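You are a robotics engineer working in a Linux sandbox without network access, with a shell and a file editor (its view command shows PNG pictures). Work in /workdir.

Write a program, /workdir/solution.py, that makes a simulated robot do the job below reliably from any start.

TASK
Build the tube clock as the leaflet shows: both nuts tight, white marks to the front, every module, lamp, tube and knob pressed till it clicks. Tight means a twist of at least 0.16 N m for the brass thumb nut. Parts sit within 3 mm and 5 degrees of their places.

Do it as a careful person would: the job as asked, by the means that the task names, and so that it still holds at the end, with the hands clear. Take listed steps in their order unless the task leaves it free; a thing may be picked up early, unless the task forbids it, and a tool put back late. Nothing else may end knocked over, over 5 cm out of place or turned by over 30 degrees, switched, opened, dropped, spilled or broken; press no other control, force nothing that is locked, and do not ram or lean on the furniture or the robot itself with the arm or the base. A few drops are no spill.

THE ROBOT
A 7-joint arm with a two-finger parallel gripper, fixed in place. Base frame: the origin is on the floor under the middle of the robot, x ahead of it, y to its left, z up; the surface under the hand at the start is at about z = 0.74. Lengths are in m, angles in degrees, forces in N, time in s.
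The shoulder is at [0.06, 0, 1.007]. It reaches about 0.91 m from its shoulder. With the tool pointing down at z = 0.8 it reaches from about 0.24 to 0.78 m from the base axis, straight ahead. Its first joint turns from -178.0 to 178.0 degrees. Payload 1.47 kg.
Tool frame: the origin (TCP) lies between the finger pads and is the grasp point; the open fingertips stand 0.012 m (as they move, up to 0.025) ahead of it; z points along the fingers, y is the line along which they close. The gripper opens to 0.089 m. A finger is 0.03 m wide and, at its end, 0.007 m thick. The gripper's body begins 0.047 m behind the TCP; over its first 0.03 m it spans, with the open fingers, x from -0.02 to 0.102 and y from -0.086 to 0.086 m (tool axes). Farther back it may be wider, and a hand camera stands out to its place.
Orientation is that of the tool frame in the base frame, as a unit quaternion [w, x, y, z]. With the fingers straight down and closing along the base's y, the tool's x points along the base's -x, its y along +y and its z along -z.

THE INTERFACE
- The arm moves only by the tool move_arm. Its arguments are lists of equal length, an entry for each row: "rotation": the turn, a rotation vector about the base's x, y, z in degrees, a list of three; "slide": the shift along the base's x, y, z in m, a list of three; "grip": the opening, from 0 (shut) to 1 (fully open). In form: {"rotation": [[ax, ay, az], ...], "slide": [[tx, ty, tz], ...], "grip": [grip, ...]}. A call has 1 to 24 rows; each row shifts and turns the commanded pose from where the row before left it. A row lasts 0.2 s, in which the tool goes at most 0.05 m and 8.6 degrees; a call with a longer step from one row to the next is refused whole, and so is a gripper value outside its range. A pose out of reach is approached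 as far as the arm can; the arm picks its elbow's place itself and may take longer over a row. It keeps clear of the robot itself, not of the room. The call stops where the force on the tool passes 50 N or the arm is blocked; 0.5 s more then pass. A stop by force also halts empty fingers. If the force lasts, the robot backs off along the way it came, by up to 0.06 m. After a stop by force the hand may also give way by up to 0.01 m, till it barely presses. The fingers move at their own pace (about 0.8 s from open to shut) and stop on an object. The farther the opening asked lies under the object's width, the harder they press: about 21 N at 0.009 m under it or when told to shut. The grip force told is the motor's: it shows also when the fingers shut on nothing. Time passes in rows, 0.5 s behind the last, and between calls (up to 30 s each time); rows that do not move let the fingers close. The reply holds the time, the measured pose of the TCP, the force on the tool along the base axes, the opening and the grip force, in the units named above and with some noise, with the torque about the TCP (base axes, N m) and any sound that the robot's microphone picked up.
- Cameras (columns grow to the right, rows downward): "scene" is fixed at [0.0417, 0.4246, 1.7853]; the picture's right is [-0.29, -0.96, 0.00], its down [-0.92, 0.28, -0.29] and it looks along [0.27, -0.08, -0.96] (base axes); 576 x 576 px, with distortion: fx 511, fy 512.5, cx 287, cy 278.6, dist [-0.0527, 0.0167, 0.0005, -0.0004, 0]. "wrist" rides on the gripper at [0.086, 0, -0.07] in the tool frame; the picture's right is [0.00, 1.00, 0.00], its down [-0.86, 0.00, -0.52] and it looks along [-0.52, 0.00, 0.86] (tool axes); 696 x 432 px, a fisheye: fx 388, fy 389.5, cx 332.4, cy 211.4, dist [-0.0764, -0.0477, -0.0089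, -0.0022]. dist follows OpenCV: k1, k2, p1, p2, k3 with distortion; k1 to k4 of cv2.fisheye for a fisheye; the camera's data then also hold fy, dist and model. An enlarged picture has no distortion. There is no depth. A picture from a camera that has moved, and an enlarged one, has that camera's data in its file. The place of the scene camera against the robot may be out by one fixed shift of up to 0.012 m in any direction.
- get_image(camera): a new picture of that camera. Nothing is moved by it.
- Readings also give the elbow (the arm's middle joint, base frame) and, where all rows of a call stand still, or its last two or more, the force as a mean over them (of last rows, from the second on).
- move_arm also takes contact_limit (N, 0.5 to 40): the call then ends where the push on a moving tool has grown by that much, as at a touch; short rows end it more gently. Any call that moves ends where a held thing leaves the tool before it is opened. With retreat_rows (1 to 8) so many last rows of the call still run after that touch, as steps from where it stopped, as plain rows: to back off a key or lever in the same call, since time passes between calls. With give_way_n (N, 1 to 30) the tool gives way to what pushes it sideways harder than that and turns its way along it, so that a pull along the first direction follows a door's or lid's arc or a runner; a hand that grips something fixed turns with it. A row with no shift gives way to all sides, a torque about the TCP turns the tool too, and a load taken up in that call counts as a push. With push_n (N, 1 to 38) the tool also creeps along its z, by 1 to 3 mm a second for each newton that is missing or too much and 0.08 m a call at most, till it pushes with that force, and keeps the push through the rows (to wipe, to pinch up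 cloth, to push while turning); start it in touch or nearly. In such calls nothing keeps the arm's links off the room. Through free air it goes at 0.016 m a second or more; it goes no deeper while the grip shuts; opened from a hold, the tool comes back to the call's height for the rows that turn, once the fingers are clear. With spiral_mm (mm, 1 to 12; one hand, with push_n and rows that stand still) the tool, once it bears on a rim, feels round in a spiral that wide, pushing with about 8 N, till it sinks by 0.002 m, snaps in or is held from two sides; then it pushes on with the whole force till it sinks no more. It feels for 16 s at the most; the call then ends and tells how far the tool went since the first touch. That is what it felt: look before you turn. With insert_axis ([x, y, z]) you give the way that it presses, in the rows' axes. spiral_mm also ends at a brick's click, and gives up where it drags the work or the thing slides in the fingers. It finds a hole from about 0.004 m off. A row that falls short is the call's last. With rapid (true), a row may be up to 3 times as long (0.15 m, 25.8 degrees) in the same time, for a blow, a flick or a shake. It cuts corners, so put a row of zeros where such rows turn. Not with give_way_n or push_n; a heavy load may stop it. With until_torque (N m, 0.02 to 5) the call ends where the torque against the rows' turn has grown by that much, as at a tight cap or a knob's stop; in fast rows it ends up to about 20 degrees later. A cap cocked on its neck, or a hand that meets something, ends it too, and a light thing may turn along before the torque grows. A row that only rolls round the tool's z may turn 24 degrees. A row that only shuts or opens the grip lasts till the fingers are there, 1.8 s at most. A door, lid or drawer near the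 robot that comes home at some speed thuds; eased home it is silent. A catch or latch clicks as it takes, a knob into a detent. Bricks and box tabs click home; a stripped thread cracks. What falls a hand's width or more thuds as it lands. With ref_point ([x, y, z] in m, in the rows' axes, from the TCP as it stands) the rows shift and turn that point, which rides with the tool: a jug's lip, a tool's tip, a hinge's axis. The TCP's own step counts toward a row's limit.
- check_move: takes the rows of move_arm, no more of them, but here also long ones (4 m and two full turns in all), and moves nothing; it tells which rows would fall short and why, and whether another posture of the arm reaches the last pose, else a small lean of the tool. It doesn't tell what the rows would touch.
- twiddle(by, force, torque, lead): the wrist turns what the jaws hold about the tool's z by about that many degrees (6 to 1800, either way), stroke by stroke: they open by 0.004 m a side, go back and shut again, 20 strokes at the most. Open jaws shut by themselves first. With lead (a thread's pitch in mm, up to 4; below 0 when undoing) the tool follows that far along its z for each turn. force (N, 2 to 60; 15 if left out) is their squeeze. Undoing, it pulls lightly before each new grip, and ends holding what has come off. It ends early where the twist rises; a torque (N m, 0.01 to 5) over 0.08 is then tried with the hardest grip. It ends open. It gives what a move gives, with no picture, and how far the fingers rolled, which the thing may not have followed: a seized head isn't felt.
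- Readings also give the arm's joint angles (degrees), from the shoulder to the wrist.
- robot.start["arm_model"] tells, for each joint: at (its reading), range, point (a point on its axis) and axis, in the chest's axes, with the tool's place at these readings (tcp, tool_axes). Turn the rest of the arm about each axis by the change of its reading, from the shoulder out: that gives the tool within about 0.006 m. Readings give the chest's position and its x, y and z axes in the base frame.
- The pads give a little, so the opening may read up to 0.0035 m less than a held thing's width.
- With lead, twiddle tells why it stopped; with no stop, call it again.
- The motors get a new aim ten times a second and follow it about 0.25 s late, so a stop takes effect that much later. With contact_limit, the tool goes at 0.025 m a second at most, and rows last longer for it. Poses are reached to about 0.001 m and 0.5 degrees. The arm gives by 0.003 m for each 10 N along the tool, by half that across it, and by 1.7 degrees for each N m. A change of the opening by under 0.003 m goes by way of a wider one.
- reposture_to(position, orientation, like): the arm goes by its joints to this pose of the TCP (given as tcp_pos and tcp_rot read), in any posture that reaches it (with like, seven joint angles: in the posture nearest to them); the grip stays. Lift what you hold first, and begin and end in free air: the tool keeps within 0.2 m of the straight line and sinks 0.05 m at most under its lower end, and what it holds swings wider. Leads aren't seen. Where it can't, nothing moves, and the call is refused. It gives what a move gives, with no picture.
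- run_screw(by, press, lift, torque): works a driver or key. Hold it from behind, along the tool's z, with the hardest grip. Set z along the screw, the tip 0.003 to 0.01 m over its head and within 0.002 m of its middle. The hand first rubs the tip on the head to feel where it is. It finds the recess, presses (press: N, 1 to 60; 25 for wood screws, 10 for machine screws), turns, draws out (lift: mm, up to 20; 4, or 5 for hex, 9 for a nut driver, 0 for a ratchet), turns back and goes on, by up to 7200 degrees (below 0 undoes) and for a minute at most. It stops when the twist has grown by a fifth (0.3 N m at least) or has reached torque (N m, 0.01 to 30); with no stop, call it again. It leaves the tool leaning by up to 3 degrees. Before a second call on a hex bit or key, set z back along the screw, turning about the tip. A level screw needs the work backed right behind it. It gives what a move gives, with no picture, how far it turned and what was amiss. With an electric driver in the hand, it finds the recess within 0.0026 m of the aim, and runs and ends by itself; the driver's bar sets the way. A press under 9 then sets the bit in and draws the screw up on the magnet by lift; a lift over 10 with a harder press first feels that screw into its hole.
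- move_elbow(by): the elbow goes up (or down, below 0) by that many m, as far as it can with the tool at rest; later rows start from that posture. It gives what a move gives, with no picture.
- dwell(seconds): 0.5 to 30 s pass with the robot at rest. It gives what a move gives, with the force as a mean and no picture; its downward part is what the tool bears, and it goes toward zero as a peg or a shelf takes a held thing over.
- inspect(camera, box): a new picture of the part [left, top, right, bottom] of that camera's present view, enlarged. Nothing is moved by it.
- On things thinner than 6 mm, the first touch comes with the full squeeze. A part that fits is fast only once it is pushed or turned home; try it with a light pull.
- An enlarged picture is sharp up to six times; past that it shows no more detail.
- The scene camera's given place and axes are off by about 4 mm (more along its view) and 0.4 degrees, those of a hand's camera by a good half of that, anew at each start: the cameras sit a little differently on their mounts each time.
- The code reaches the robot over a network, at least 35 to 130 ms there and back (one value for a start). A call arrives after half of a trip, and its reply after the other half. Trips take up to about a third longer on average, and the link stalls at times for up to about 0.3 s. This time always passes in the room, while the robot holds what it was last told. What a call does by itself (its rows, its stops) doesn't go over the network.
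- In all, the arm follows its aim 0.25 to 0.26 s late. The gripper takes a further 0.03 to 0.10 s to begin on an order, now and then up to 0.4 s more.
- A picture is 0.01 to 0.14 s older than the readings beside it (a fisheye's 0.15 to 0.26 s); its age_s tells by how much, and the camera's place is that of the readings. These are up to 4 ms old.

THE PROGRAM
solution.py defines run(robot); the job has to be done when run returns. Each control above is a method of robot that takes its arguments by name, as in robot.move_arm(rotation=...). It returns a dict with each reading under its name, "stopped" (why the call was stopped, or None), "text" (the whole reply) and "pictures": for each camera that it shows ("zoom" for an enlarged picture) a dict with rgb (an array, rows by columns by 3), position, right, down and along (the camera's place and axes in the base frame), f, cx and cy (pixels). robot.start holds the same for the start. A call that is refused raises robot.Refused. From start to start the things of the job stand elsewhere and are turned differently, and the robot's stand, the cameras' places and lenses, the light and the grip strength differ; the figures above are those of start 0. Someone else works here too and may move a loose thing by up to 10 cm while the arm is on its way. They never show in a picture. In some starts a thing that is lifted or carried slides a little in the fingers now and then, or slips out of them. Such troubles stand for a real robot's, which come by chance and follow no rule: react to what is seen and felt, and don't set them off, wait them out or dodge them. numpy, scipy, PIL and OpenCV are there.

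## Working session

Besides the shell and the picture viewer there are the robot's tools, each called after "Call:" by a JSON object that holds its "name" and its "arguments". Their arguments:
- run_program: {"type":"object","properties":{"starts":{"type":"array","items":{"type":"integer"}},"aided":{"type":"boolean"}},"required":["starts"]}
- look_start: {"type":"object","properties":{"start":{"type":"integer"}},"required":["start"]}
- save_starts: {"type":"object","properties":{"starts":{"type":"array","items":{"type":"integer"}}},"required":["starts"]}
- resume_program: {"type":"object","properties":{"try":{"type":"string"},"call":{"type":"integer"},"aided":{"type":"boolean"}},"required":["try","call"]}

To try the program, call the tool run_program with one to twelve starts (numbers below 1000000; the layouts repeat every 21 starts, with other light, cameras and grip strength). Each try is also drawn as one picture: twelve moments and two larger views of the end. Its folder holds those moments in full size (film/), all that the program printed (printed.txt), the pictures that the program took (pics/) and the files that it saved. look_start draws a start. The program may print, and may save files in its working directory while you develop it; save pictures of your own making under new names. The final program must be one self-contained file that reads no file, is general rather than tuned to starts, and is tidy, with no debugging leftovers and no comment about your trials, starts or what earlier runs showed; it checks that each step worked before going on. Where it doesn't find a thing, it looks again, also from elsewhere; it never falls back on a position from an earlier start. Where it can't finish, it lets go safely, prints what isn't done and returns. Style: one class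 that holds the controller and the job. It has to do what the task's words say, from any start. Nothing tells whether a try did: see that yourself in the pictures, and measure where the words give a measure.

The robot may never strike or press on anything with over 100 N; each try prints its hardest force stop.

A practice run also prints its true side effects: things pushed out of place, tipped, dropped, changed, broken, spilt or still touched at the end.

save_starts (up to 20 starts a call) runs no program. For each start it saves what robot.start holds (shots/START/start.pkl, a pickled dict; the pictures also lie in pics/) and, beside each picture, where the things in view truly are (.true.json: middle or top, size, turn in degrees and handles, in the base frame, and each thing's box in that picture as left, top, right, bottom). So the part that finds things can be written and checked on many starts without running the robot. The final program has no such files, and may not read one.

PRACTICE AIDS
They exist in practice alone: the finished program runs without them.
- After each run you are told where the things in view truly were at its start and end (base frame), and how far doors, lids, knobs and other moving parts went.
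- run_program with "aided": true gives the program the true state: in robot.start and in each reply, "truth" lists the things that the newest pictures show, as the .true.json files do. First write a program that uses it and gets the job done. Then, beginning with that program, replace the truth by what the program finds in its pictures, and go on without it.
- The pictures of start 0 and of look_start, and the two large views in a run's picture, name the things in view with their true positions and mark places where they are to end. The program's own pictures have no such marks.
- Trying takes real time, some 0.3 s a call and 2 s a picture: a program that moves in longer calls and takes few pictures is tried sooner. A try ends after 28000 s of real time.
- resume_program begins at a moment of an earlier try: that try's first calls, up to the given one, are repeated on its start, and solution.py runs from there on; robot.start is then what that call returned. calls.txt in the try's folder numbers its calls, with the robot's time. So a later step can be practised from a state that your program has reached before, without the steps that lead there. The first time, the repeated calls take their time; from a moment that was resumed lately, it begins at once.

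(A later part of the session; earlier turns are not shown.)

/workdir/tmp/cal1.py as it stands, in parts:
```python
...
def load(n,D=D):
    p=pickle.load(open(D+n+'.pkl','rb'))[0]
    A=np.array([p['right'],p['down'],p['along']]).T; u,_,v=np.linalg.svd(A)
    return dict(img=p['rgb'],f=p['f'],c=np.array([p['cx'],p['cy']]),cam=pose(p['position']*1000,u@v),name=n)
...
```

View /workdir/tmp/a.png

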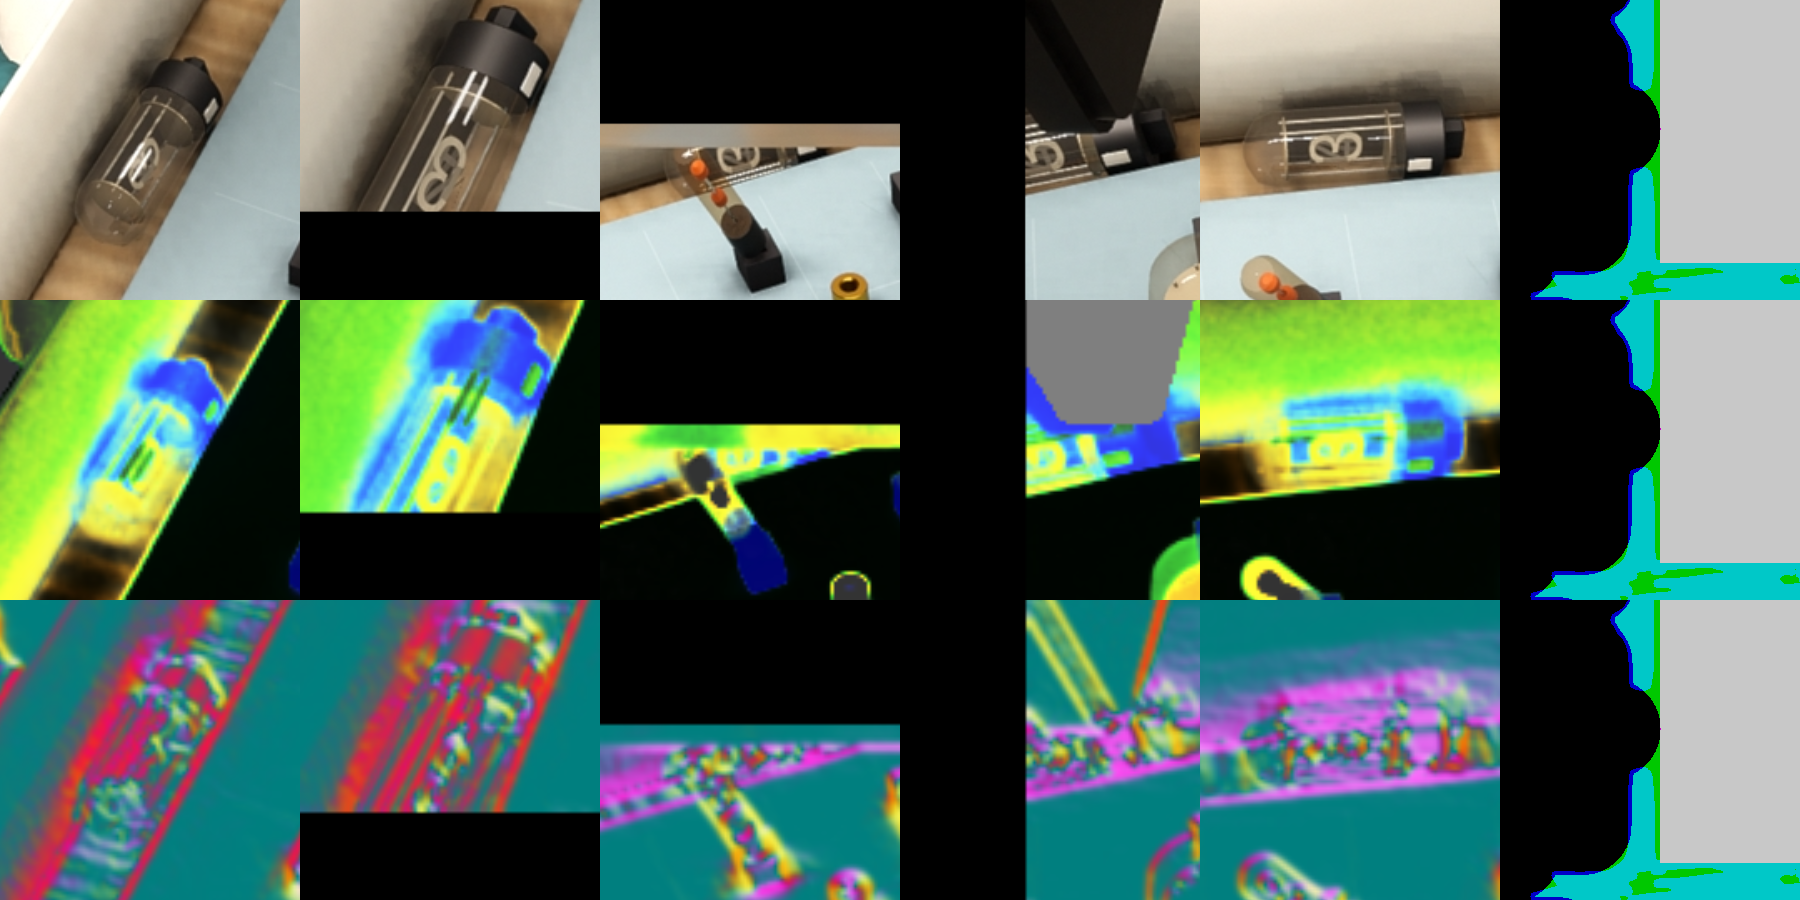

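```bash
cd /workdir; python - <<'E'
import pickle,numpy as np
np.set_printoptions(precision=2,suppress=True,linewidth=170)
L=pickle.load(open('runs/010_start2/sweep.pk','rb')); kit=pickle.load(open('runs/010_start2/kit.pk','rb'))[0]
c=np.zeros(3); p0=None
for i,(d,r) in enumerate(L):
    c=c+d; p=kit[:3,:3].T@(np.array(r['tcp_pos'])*1000)
    if p0 is None: p0=p-c
    if i%2==0: print(i,c,p-p0-c,r['clock'])
print(L[0][1]['text']); print(L[0][1].keys())
E
cat runs/011_start12/printed.txt | cut -c1-220 | head -60
```

```text
0 [0.25 0.   0.  ] [0. 0. 0.] 138.6
2 [0.75 0.   0.  ] [-0.01 -1.06  0.  ] 140.2
4 [1.25 0.   0.  ] [ 0.48 -0.35 -0.4 ] 141.8
6 [1.75 0.   0.  ] [ 0.62 -0.99  0.1 ] 143.4
8 [2.25 0.   0.  ] [ 1.75 -0.92  0.3 ] 145.1
10 [2.75 0.   0.  ] [ 0.54 -0.21  0.1 ] 146.7
12 [3.25 0.   0.  ] [ 1.53 -0.42  1.1 ] 148.3
14 [3.75 0.   0.  ] [ 0.95 -0.49  1.2 ] 149.9
16 [3.75 0.   0.  ] [ 1.94 -0.07  0.  ] 151.5
18 [3.25 0.   0.  ] [ 1.6   0.78 -0.1 ] 153.1
20 [2.75 0.   0.  ] [ 0.26 -1.2   0.9 ] 154.7
22 [2.25 0.   0.  ] [ 0.47 -0.21  0.  ] 156.3
24 [1.75 0.   0.  ] [0.9 0.  1. ] 157.9
26 [1.25 0.   0.  ] [ 1.55 -0.28  0.  ] 159.5
28 [0.75 0.   0.  ] [ 0.56  0.21 -0.3 ] 161.1
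30 [0.25 0.   0.  ] [ 0.07 -0.35 -0.1 ] 162.7
32 [ 0.    0.   -0.25] [1.52 0.28 0.05] 164.3
34 [ 0.    0.   -0.75] [ 0.67 -0.28  0.45] 165.9
36 [ 0.    0.   -1.25] [ 1.24  0.71 -0.25] 169.0
38 [ 0.    0.   -1.75] [1.31 0.64 0.25] 170.6
40 [ 0.    0.   -2.25] [1.31 0.64 0.75] 172.2
42 [ 0.    0.   -2.75] [0.53 0.   0.35] 173.8
44 [ 0.    0.   -3.25] [0.53 0.   0.85] 175.4
46 [ 0.    0.   -3.75] [ 1.03 -0.78 -0.05] 176.9
48 [ 0.    0.   -3.75] [-0.32 -0.14  1.25] 178.6
50 [ 0.    0.   -3.25] [ 1.17 -0.64  0.75] 180.2
52 [ 0.    0.   -2.75] [ 1.03 -0.49  1.45] 181.8
54 [ 0.    0.   -2.25] [1.52 0.71 0.75] 183.3
56 [ 0.    0.   -1.75] [1.45 0.78 0.25] 184.9
58 [ 0.    0.   -1.25] [0.53 0.28 0.85] 186.5
60 [ 0.    0.   -0.75] [1.17 0.49 0.35] 188.1
62 [ 0.    0.   -0.25] [ 0.89 -0.35 -0.05] 189.7
clock: 138.6
tcp_pos: [0.0437, 0.5453, 0.8898]
tcp_rot: [-0.002, 0.925, -0.38, 0.002]
wrist_force: [-0.6, -0.1, -0.2]
ft_torque: [0.0, 0.01, 0.01]
width: 0.0888
grip_force: 0.1
joint angles: [-31.6, -40.5, 110.0, 103.6, 41.5, 66.5, 109.4]
elbow: [-0.086, 0.1465, 1.2175]
joints allow a turn about the tool's z of: [0.0, -310.0]
chest position: [0.0, 0.0002, 1.007]
chest axes: [[1.0, 0.0, 0.0], [0.0, 1.0, 0.0], [0.0, 0.0, 1.0]]
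dict_keys(['stopped', 'text', 'clock', 'tcp_pos', 'tcp_rot', 'wrist_force', 'ft_torque', 'width', 'grip_force', 'joint angles', 'elbow', "joints allow a turn about the tool's z of", 'chest position', 'chest axes'])
[393.98 351.51 752.25] [  0.     0.   -45.07] [-2.3  -0.2   6.13 -0.01  0.28  0.01] 0.11742889919342574
repo dt 2.2 [ True] dq [  7.  17. -31. -28.   6.   1.  29.] left [ 0.8 -0.1 -1.   0.2  0.8 -0.1 -0.4] [-1.04  0.26  0.15] [0.11 0.04 0.04]
yel down t42.9 [255.09 108.14  33.15] F [-0.14 -0.   -0.9 ] M [ 0.02 -0.01  0.01] w44.2 g0.1 None mean force: [0.28, -0.03, -0.2] {'mean force': [0.28, -0.03, -0.2], "joints allow a turn about the tool's z of": [310.0, -
shut t44.0 [255.09 108.14  33.35] F [-0.21  0.35 -0.1 ] M [-0.01 -0.01  0.01] w27.9 g27.9 None mean force: [-0.21, -0.04, 0.32] {'mean force': [-0.21, -0.04, 0.32], "joints allow a turn about the tool's z of": [310.0, -8
lift t45.8 [255.37 108.7   53.15] F [-0.    0.85 -0.4 ] M [-0.    0.03  0.01] w27.9 g27.5 None mean force: [0.25, -0.11, 0.06] {'mean force': [0.25, -0.11, 0.06], "joints allow a turn about the tool's z of": [310.0, -80.
repo dt 2.1 [ True] dq [ 15. -19.   1.  29.  -1. -10.  17.] left [-3.7  0.2  4.2 -0.3 -1.5  0.3  1.1] [-0.07  0.22 -0.15] [-0.15  0.06 -0.11]
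yel hover t52.9 [72.99 59.98 72.85] F [-0.21 -0.21  0.  ] M [-0.01  0.01  0.01] w27.9 g27.8 None mean force: [0.09, 0.18, 0.1] {'mean force': [0.09, 0.18, 0.1], "joints allow a turn about the tool's z of": [310.0, -110.0
STOP stopped in row 5: the force on the tool changed by as much as was asked; the commanded pose now lies on the row's line, as far along as the tool got
touch t54.7 [72.85 60.12 63.05] F [-0.92  0.21 -1.1 ] M [0.01 0.03 0.01] w27.9 g27.9 stopped in row 5: the force on the tool changed by as much as was asked; the commanded pose now lies on the row's line, as far along as
   off [-0.14  0.29  8.4 ]
push t56.8 [72.5  60.33 56.95] F [-1.83 -7.64 14.  ] M [-0.23  0.12  0.05] w27.9 g28.1 None mean force: [-5.05, -3.83, 10.95] | heard: snap {'mean force': [-5.05, -3.83, 10.95], "joints allow a turn about the tool's z of
   off [-0.49  0.5   2.3 ]
push t59.0 [72.57 60.55 56.85] F [ -0.76 -12.52  22.1 ] M [-0.33  0.2   0.03] w27.9 g27.5 None mean force: [-9.02, -7.54, 20.46] {'mean force': [-9.02, -7.54, 20.46], "joints allow a turn about the tool's z of": [310.0, 
   off [-0.42  0.71  2.2 ]
open t60.4 [72.78 61.32 55.85] F [0.35 0.35 0.5 ] M [-0.01 -0.01  0.01] w36.1 g0.1 None mean force: [-0.18, -0.18, 0.42] {'mean force': [-0.18, -0.18, 0.42], "joints allow a turn about the tool's z of": [310.0, -110.0]}
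repo dt 4.7 [ True] dq [ 30.  17.  -3. -25.  12.   5. 201.] left [ 0.3  0.2 -0.3 -0.4  0.2  0.3 -0.1] [-0.09  0.24 -0.15] [-0.12 -0.11  0.09]
red down t76.8 [-249.58  108.89   31.75] F [-0.14  0.28  0.2 ] M [-0.02 -0.02 -0.04] w44.0 g0.0 None mean force: [0.11, 0.23, -0.07] {'mean force': [0.11, 0.23, -0.07], "joints allow a turn about the tool's z of": [80.0,
shut t78.0 [-250.63  107.83   31.85] F [ 0.29 -2.55  0.  ] M [-0.1  -0.04  0.  ] w28.0 g28.1 None mean force: [-0.72, -1.23, 0.38] {'mean force': [-0.72, -1.23, 0.38], "joints allow a turn about the tool's z of": [80.0, 
lift t79.8 [-250.07  109.53   52.65] F [ 0.99  0.28 -0.5 ] M [-0.    0.01  0.  ] w28.0 g27.6 None mean force: [0.16, 0.08, -0.09] {'mean force': [0.16, 0.08, -0.09], "joints allow a turn about the tool's z of": [80.0, -3
repo dt 2.1 [ True] dq [-16. -17.  -0.  25.   1.  -5. -18.] left [-0.3 -0.2  0.4  0.2 -0.1 -0.3  0.2] [-0.59 -0.07 -0.05] [ 0.21  0.09 -0.02]
red hover t89.4 [-68.29  59.82  71.35] F [-0.71  0.56  0.8 ] M [0.02 0.02 0.02] w28.0 g27.9 None mean force: [0.03, 0.24, -0.27] {'mean force': [0.03, 0.24, -0.27], "joints allow a turn about the tool's z of": [100.0, -3
STOP stopped in row 7: the force on the tool changed by as much as was asked; the commanded pose now lies on the row's line, as far along as the tool got
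touch t91.5 [-68.71  59.25  58.35] F [ 0.35  0.64 -0.8 ] M [ 0.04  0.03 -0.04] w28.0 g27.8 stopped in row 7: the force on the tool changed by as much as was asked; the commanded pose now lies on the row's line, as far al
   off [-0.38 -0.28  5.2 ]
push t93.7 [-67.65  59.75  52.65] F [ 4.53 -5.09 13.7 ] M [-0.18 -0.03  0.02] w28.0 g27.9 None mean force: [-0.16, -5.21, 10.46] | heard: snap {'mean force': [-0.16, -5.21, 10.46], "joints allow a turn about the tool's z
   off [ 0.68  0.22 -0.5 ]
push t95.9 [-67.86  59.96  52.55] F [ 5.74 -7.98 21.7 ] M [-0.34 -0.06  0.05] w28.0 g27.7 None mean force: [-1.54, -9.95, 19.85] {'mean force': [-1.54, -9.95, 19.85], "joints allow a turn about the tool's z of": [100.0, 
   off [ 0.47  0.43 -0.6 ]
open t97.7 [-67.93  59.6   52.65] F [-0.    0.85  0.  ] M [0.01 0.01 0.  ] w35.5 g0.0 None mean force: [0.22, 0.1, 0.2] {'mean force': [0.22, 0.1, 0.2], "joints allow a turn about the tool's z of": [100.0, -300.0]}
repo dt 1.9 [ True] dq [ 27.  35.  -1. -57. -12.  22. -58.] left [-0.1  0.2  0.6 -0.6 -0.7  0.4  0.3] [-0.67 -0.02  0.35] [ 0.06 -0.15  0.1 ]
blu down t111.2 [-346.52  108.56   33.05] F [ 0.64  0.35 -0.3 ] M [-0.04  0.01 -0.06] w43.4 g0.1 None mean force: [-0.13, 0.05, 0.07] {'mean force': [-0.13, 0.05, 0.07], "joints allow a turn about the tool's z of": [160.
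shut t112.3 [-345.88  109.2    33.95] F [-0.14  0.99  0.4 ] M [ 0.04 -0.04 -0.01] w27.8 g28.3 None mean force: [0.69, -0.06, 0.39] {'mean force': [0.69, -0.06, 0.39], "joints allow a turn about the tool's z of": [160.0, 
lift t114.2 [-345.81  108.42   54.05] F [ 0.35  0.92 -0.6 ] M [-0.01 -0.01  0.  ] w27.8 g28.0 None mean force: [-0.3, -0.07, -0.07] {'mean force': [-0.3, -0.07, -0.07], "joints allow a turn about the tool's z of": [160.0
repo dt 2.0 [ True] dq [-29. -34.  -1.  55.   1. -20.  59.] left [ 0.8 -0.2 -0.8  0.   0.1  0.1 -0.3] [ 0.04 -0.63  0.55] [-0.06 -0.11  0.2 ]
blu hover t120.4 [ 0.94 60.67 74.65] F [ 0.   -0.28 -0.1 ] M [ 0.04  0.02 -0.02] w27.8 g27.7 None mean force: [0.12, 0.02, 0.09] {'mean force': [0.12, 0.02, 0.09], "joints allow a turn about the tool's z of": [120.0, -30
STOP stopped in row 7: the force on the tool changed by as much as was asked; the commanded pose now lies on the row's line, as far along as the tool got
touch t122.6 [ 0.16 60.18 61.95] F [-0.14  0.28 -1.  ] M [ 0.04  0.01 -0.03] w27.8 g28.3 stopped in row 7: the force on the tool changed by as much as was asked; the commanded pose now lies on the row's line, as far alon
   off [-0.74 -0.71  6.7 ]
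push t124.7 [ 0.73 60.32 56.25] F [ 0.57 -6.79 14.8 ] M [-0.19  0.11  0.02] w27.8 g28.2 None mean force: [-2.77, -3.18, 10.62] | heard: snap {'mean force': [-2.77, -3.18, 10.62], "joints allow a turn about the tool's z o
   off [-0.18 -0.56  1.  ]
push t126.9 [ 0.73 60.46 56.15] F [  0.51 -10.25  22.2 ] M [-0.33  0.08  0.01] w27.8 g27.6 None mean force: [-6.23, -6.92, 20.37] {'mean force': [-6.23, -6.92, 20.37], "joints allow a turn about the tool's z of": [120.0,
   off [-0.18 -0.42  0.9 ]
open t128.3 [ 0.73 60.75 56.05] F [ 0.14  0.42 -0.6 ] M [-0.04  0.02 -0.02] w36.2 g0.0 None mean force: [-0.11, -0.08, 0.23] {'mean force': [-0.11, -0.08, 0.23], "joints allow a turn about the tool's z of": [120.0, -300.
repo dt 3.1 [ True] dq [ -29.   27.    0.  -43.   -1.   16. -118.] left [-0.8  0.2  1.3 -0.4 -0.9  0.5  0.3] [-0.12 -0.01  0.65] [-0.11  0.04  0.1 ]
knob down t141.8 [324.24 107.79  29.15] F [-0.85 -0.    0.1 ] M [-0.02  0.02  0.  ] w38.1 g0.0 None mean force: [0.13, 0.19, 0.08] {'mean force': [0.13, 0.19, 0.08], "joints allow a turn about the tool's z of": [220.0, -
shut t143.0 [324.24 107.79  29.15] F [ 0.64 -0.07  0.5 ] M [0.   0.   0.01] w22.1 g28.1 None mean force: [0.13, 0.07, 0.09] {'mean force': [0.13, 0.07, 0.09], "joints allow a turn about the tool's z of": [220.0, -160.0]}
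lift t144.8 [324.03 108.85  49.55] F [ 0.14  0.   -0.8 ] M [0.01 0.01 0.01] w22.1 g28.1 None mean force: [-0.13, -0.18, 0.0] {'mean force': [-0.13, -0.18, 0.0], "joints allow a turn about the tool's z of": [220.0, -160.0
repo dt 1.6 [ True] dq [ 16. -25.  -2.  40.   1. -15.  14.] left [-2.5 -0.1  2.8  0.1 -1.1 -0.   0.9] [-0.18 -0.43  0.35] [-0.  0. -0.]
knob hover t150.6 [137.34  58.5   85.05] F [ 0.21  0.5  -0.2 ] M [-0.01  0.05 -0.03] w22.1 g28.2 None mean force: [0.17, 0.18, 0.16] {'mean force': [0.17, 0.18, 0.16], "joints allow a turn about the tool's z of": [220.0,
STOP stopped in row 7: the force on the tool changed by as much as was asked; the commanded pose now lies on the row's line, as far along as the tool got
touch t152.6 [137.62  59.35  73.65] F [-1.49  0.49 -1.1 ] M [0.06 0.02 0.01] w22.1 g27.8 stopped in row 7: the force on the tool changed by as much as was asked; the commanded pose now lies on the row's line, as far alon
   off [ 0.38  0.56 11.5 ]
push t154.8 [137.48  60.06  64.95] F [-2.26 -4.1  13.8 ] M [-0.08  0.08 -0.02] w22.1 g27.4 None mean force: [-2.29, 0.31, 9.38] | heard: snap {'mean force': [-2.29, 0.31, 9.38], "joints allow a turn about the tool's z of
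   off [0.24 1.26 2.8 ]
push t157.0 [137.76  60.91  61.85] F [-2.33 -6.01 19.1 ] M [-0.13  0.08  0.  ] w22.1 g28.4 None mean force: [-6.1, -1.68, 18.87] {'mean force': [-6.1, -1.68, 18.87], "joints allow a turn about the tool's z of": [220.0, -
   off [ 0.52  2.11 -0.3 ]
open t158.4 [137.97  61.26  61.35] F [ 0.85 -0.56 -0.8 ] M [-0.04 -0.03  0.03] w29.9 g0.1 None mean force: [0.01, 0.15, 0.42] {'mean force': [0.01, 0.15, 0.42], "joints allow a turn about the tool's z of": [220.0, -200.0
repo dt 3.0 [ True] dq [ -24.    1.   -4.   -2.    2.    0. -118.] left [-1.5  0.1  1.7 -0.1 -0.7  0.   0.5] [ 0.42  0.01 -0.35] [-0.    0.   -0.11]
lamp down t168.3 [374.85 -55.42  62.85] F [0.42 0.14 0.4 ] M [-0.06 -0.    0.  ] w28.1 g0.1 None mean force: [-0.18, 0.12, -0.38] {'mean force': [-0.18, 0.12, -0.38], "joints allow a turn about the tool's z of": [340.0, 
shut t169.5 [374.92 -55.49  62.85] F [ 0.5  -0.49 -0.6 ] M [-0.01 -0.01  0.01] w11.7 g27.8 None mean force: [-0.13, -0.31, 0.07] {'mean force': [-0.13, -0.31, 0.07], "joints allow a turn about the tool's z of": [340.0, -
```

```bash
cd /workdir; cat runs/012_start4/printed.txt | cut -c1-420 | head -70; python - <<'E'
import pickle,numpy as np
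s=pickle.load(open('/workdir/shots/0/start.pkl','rb')); print(s.keys()); print(s['arm_model']); print(s['text'][:1500])
E
```

```text
[323.19 492.99 751.7 ] [  0.     0.   -44.95] [0.71 2.24 2.   0.1  0.02 0.25] 0.10368209461061643
spacer [-48.23 135.86   0.  ] 0.8380783959395048
spa0 down t68 [-47.5 135.8  28.4] F [-0.1 -0.5  0. ] M [ 0.01 -0.02 -0.02] w29.3 g0 {}
shut t69 [-47.5 136.   28.8] F [-0.2 -0.8  0.2] M [0.   0.03 0.  ] w13.4 g28 {}
lift t71 [-47.6 136.5  48.5] F [-0.6  0.2  0. ] M [ 0.02 -0.04  0.  ] w13.4 g28 {}
hover t82 [155.1  -0.5  82.7] F [ 0.1 -0.7 -0.5] M [-0.01 -0.01  0.  ] w13.4 g28 {}
touch t83 [155.1  -0.3  76.7] F [-0.5 -0.2  0.5] M [0. 0. 0.] w13.4 g28 {}
   off [ 2.32 -0.5  23.5 ]
spiral t89 [152.   -0.5  52.3] F [0.2 0.4 0. ] M [-0.04  0.03  0.01] w13.4 g27 {'the tool went since the first touch': '[-0.0029, 0.0012, -0.0242]', 'stopped in row 3': 'it sank and bears again, or is held from two sides; the commanded pose is now the measured one'}
   off [-0.72 -0.71 -0.9 ]
open t90 [152.   -0.5  52.2] F [ 0.5 -0.4 -1. ] M [ 0.01  0.01 -0.04] w21.4 g0 {}
spacer [-117.9   119.37    0.  ] 0.7572098832182402
spa1 down t120 [-118.3  120.    28.9] F [-0.  -0.4  0.6] M [ 0.    0.01 -0.04] w29.6 g0 {}
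shut t121 [-118.2  120.1   29.2] F [-0.5 -0.5  0.1] M [-0.   -0.03  0.02] w13.6 g28 {}
lift t123 [-118.2  119.5   49.4] F [ 0.3 -0.3 -0.3] M [ 0.03  0.01 -0.01] w13.6 g28 {}
hover t134 [-152.6    0.6   84. ] F [-0.5 -0.2 -0.3] M [-0.01 -0.03  0.01] w13.6 g27 {}
touch t135 [-152.5    0.3   75.4] F [0.4 0.8 0.5] M [ 0.04 -0.01 -0.01] w13.6 g28 {}
   off [-0.22 -0.39 21.8 ]
spiral t144 [-150.3   -1.3   52.7] F [-0.6 -0.4  0.6] M [ 0.02  0.02 -0.03] w13.6 g27 {'the tool went since the first touch': '[0.0004, -0.0032, -0.0004]', 'stopped in row 3': 'it sank and bears again, or is held from two sides; the commanded pose is now the measured one'}
   off [ 1.97 -2.02 -0.9 ]
open t145 [-150.3   -1.4   52.5] F [ 0.2 -0.4  0.6] M [-0.   -0.01 -0.02] w21.7 g0 {}
fascia [  -0.23 -109.81   14.24] [ 0.    0.   -0.15] 0.6007808010777742
fas down t175 [  -0.3 -108.7   32.5] F [0.  0.6 0.3] M [-0.02  0.04  0.03] w59.6 g0 {}
shut t176 [  -0.4 -109.    32.5] F [-1.2 -2.   0.6] M [-0.02  0.22  0.06] w43.9 g28 {}
lift t178 [  -0.5 -108.9   52.7] F [ 1.1  0.2 -1.6] M [-0.01 -0.05  0.02] w43.9 g28 {}
fas hover t188 [-0.6  0.9 75.2] F [ 0.7  0.4 -0.2] M [ 0.01 -0.    0.01] w43.9 g28 {}
touch t190 [-0.1  0.8 66.2] F [-0.1  0.3 -0.6] M [ 0.01 -0.04  0.  ] w43.9 g28 {}
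   off [0.07 0.   9.54]
spiral t194 [ 1.6 -0.8 56.6] F [-0.1 -0.4  0.1] M [-0.   -0.08 -0.06] w43.9 g28 {'the tool went since the first touch': '[-0.0001, -0.0029, -0.0052]', 'stopped in row 3': 'it sank and bears again, or is held from two sides; the commanded pose is now the measured one'}
   off [ 1.77 -1.55 -0.06]
open t195 [ 1.6 -0.8 56.5] F [-0.9 -0.1 -0.1] M [-0.02 -0.04 -0.01] w51.6 g0 {}
nut0 down t210 [ 249.7 -105.9   29.5] F [-0.1  0.3  0.2] M [-0.02 -0.04 -0.03] w39.5 g0 {}
shut t212 [ 249.7 -106.3   29.5] F [-0.1 -1.4  0. ] M [-0.02 -0.01 -0.03] w23.9 g28 {}
lift t214 [ 250.8 -106.    49.7] F [-0.8  0.1 -0.7] M [-0.01 -0.01  0.01] w23.9 g28 {}
nut0 hover t219 [151.9  -0.1  90.1] F [ 0.4 -1.1 -0.1] M [-0.01  0.01 -0.02] w23.9 g28 {}
touch t221 [151.4  -0.2  76.9] F [ 0.4 -0.2 -4. ] M [0.07 0.01 0.  ] w23.9 g28 {}
   off [-0.34  0.15  5.  ]
twiddle t263 [152.   -0.2  76.2] F [ 0.6 -0.2  0.4] M [0.   0.03 0.  ] w36.6 g0 {'fingers rolled': '720.0', 'strokes': '5'}
   off [0.22 0.15 4.3 ] 0.3, -0.6, 0.4]|mean force: [0.06, 0.02, 0.11]|ft_torque: [0.02, 0.02, 0.0]|width: 0.0366|grip_force: 0.1|joint angles: [58.2, 23.1, -12.9, 111.4, 6.4, 46.8, 87.3]|elbow: [0.1542, 0.1292, 1.2575]|chest position: [-0.0003, 0.0, 1.007]|chest axes: [[1.0, 0.0, 0.0], [0.0, 1.0, 0.0], [0.0, 0.0, 1.0]]|fingers rolled: 720.0|strokes: 5
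twiddle t325 [153.1  -0.6  74.2] F [0.  0.  1.3] M [ 0.01 -0.01  0.02] w36.6 g0 {'fingers rolled': '1000.0', 'strokes': '7'}
   off [ 1.35 -0.28  2.3 ]  0.0, 1.3]|mean force: [-0.21, 0.05, -0.02]|ft_torque: [0.0, -0.01, 0.02]|width: 0.0366|grip_force: 0.0|joint angles: [82.6, 28.9, -40.6, 110.9, 25.2, 49.5, 174.8]|elbow: [0.115, 0.1722, 1.2457]|chest position: [-0.0003, 0.0, 1.007]|chest axes: [[1.0, 0.0, 0.0], [0.0, 1.0, 0.0], [0.0, 0.0, 1.0]]|fingers rolled: 1000.0|strokes: 7
twiddle t378 [152.9  -0.4  72.8] F [-0.6  0.1 -1.2] M [-0.02 -0.04  0.  ] w36.4 g0 {'fingers rolled': '544.0', 'strokes': '6'}
   off [ 1.14 -0.07  0.9 ] 04, -0.01, 0.0]|width: 0.0364|grip_force: 0.0|joint angles: [50.7, 23.0, -5.0, 111.4, 2.9, 46.4, 22.4]|elbow: [0.1675, 0.1234, 1.2555]|chest position: [-0.0003, 0.0, 1.007]|chest axes: [[1.0, 0.0, 0.0], [0.0, 1.0, 0.0], [0.0, 0.0, 1.0]]|fingers rolled: 544.0|strokes: 6|stopped: the twist at the wrist rose to the torque asked for
open t378 [152.9  -0.4  72.8] F [-0.9 -0.2 -0.9] M [-0.01  0.02 -0.01] w36.4 g0 {}
nut1 down t394 [ 309.5 -106.2   30.8] F [-0.1 -0.6  0. ] M [-0.   -0.03 -0.02] w39.6 g0 {}
shut t395 [ 309.6 -106.4   30.9] F [ 0.8 -0.1  0.7] M [-0.01 -0.04 -0.02] w24.3 g28 {}
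lift t397 [ 309.3 -105.8   50.1] F [-0.1 -0.1 -0.6] M [ 0.01  0.01 -0.01] w24.3 g27 {}
nut1 hover t407 [-152.2   -0.6   91.3] F [ 0.4  1.1 -1.5] M [0.02 0.01 0.01] w24.3 g28 {}
touch t409 [-151.7   -0.4   78.4] F [ 0.9 -0.6  0.5] M [-0.01 -0.01  0.  ] w24.3 g28 {}
   off [ 0.7  -0.05  5.1 ]
twiddle t450 [-151.2   -1.    75.3] F [ 0.2 -0.2 -0.9] M [-0.01 -0.01  0.  ] w35.9 g0 {'fingers rolled': '720.0', 'strokes': '5'}
   off [ 1.26 -0.62  2.  ] 0.0, -0.3, -0.9]|mean force: [0.01, 0.08, -0.15]|ft_torque: [-0.01, 0.0, 0.0]|width: 0.0359|grip_force: 0.1|joint angles: [81.0, 36.7, -7.2, 89.5, 5.8, 53.2, 117.2]|elbow: [0.099, 0.2126, 1.2101]|chest position: [-0.0003, 0.0, 1.007]|chest axes: [[1.0, 0.0, 0.0], [0.0, 1.0, 0.0], [0.0, 0.0, 1.0]]|fingers rolled: 720.0|strokes: 5
twiddle t510 [-151.    -2.1   73.9] F [-0.5  0.2  0.3] M [-0.04  0.01 -0.01] w37.2 g0 {'fingers rolled': '960.0', 'strokes': '6'}
   off [ 1.48 -1.68  0.6 ] 0.5, 0.3]|mean force: [-0.16, -0.09, -0.54]|ft_torque: [-0.02, 0.03, -0.01]|width: 0.0372|grip_force: 0.1|joint angles: [86.5, 37.4, -13.8, 89.4, 10.0, 53.7, 175.4]|elbow: [0.0876, 0.2183, 1.208]|chest position: [-0.0003, 0.0, 1.007]|chest axes: [[1.0, 0.0, 0.0], [0.0, 1.0, 0.0], [0.0, 0.0, 1.0]]|fingers rolled: 960.0|strokes: 6
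twiddle t553 [-151.2   -0.9   72.6] F [-0.2 -0.2 -0.8] M [0.02 0.04 0.01] w36.7 g0 {'fingers rolled': '364.0', 'strokes': '5'}
   off [ 1.19 -0.55 -0.7 ] 4, 0.01, 0.01]|width: 0.0367|grip_force: 0.0|joint angles: [61.2, 38.1, 18.2, 89.6, -14.4, 53.6, 29.6]|elbow: [0.1482, 0.2017, 1.2062]|chest position: [-0.0003, 0.0, 1.007]|chest axes: [[1.0, 0.0, 0.0], [0.0, 1.0, 0.0], [0.0, 0.0, 1.0]]|fingers rolled: 364.0|strokes: 5|stopped: the twist at the wrist rose to the torque asked for
open t554 [-151.2   -0.9   72.6] F [-0.2 -0.2  0.6] M [-0.06 -0.01  0.01] w36.7 g0 {}
dict_keys(['stopped', 'text', 'clock', 'tcp_pos', 'tcp_rot', 'wrist_force', 'ft_torque', 'width', 'grip_force', 'joint angles', 'elbow', 'chest position', 'chest axes', 'pictures', 'arm_model'])
{'at': [77.54, 0.9, 0.16, 100.85, -0.01, 78.24, -102.31], 'range': [[-175.0, 175.0], [-116.0, 118.0], [-175.0, 175.0], [-3.0, 181.0], [-175.0, 175.0], [-95.0, 178.0], [-175.0, 175.0]], 'point': [[0.06, 0.0, 0.0], [0.06, 0.0, 0.0], [0.061, 0.0045, 0.293], [0.0722, 0.0558, 0.2921], [0.147, 0.3988, 0.2982], [0.147, 0.3988, 0.2982], [0.1632, 0.4731, 0.2012]], 'axis': [[0.0, 0.0, 1.0], [-0.9765, 0.2157, 0.0], [0.0034, 0.0154, 0.9999], [-0.977, 0.2131, 0.0], [0.2086, 0.9565, -0.2038], [-0.977, 0.213, -0.0001], [0.0001, 0.0, -1.0]], 'slides': [False, False, False, False, False, False, False], 'tcp': [0.1632, 0.4731, 0.0514], 'tool_axes': [[-1.0, -0.0001, -0.0001], [-0.0002, 1.0, 0.0], [0.0001, 0.0, -1.0]]}
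clock: 0.0
tcp_pos: [0.1632, 0.4732, 1.0585]
tcp_rot: [0.0, 0.0, 1.0, 0.0]
wrist_force: [0.4, 0.0, 0.6]
ft_torque: [-0.02, -0.03, 0.0]
width: 0.0888
grip_force: 0.0
joint angles: [77.5, 0.9, 0.2, 100.9, 0.0, 78.2, -102.3]
elbow: [0.0703, 0.0569, 1.2987]
chest position: [-0.0, -0.0001, 1.007]
chest axes: [[1.0, 0.0002, 0.0], [-0.0002, 1.0, 0.0], [0.0, 0.0, 1.0]]
```

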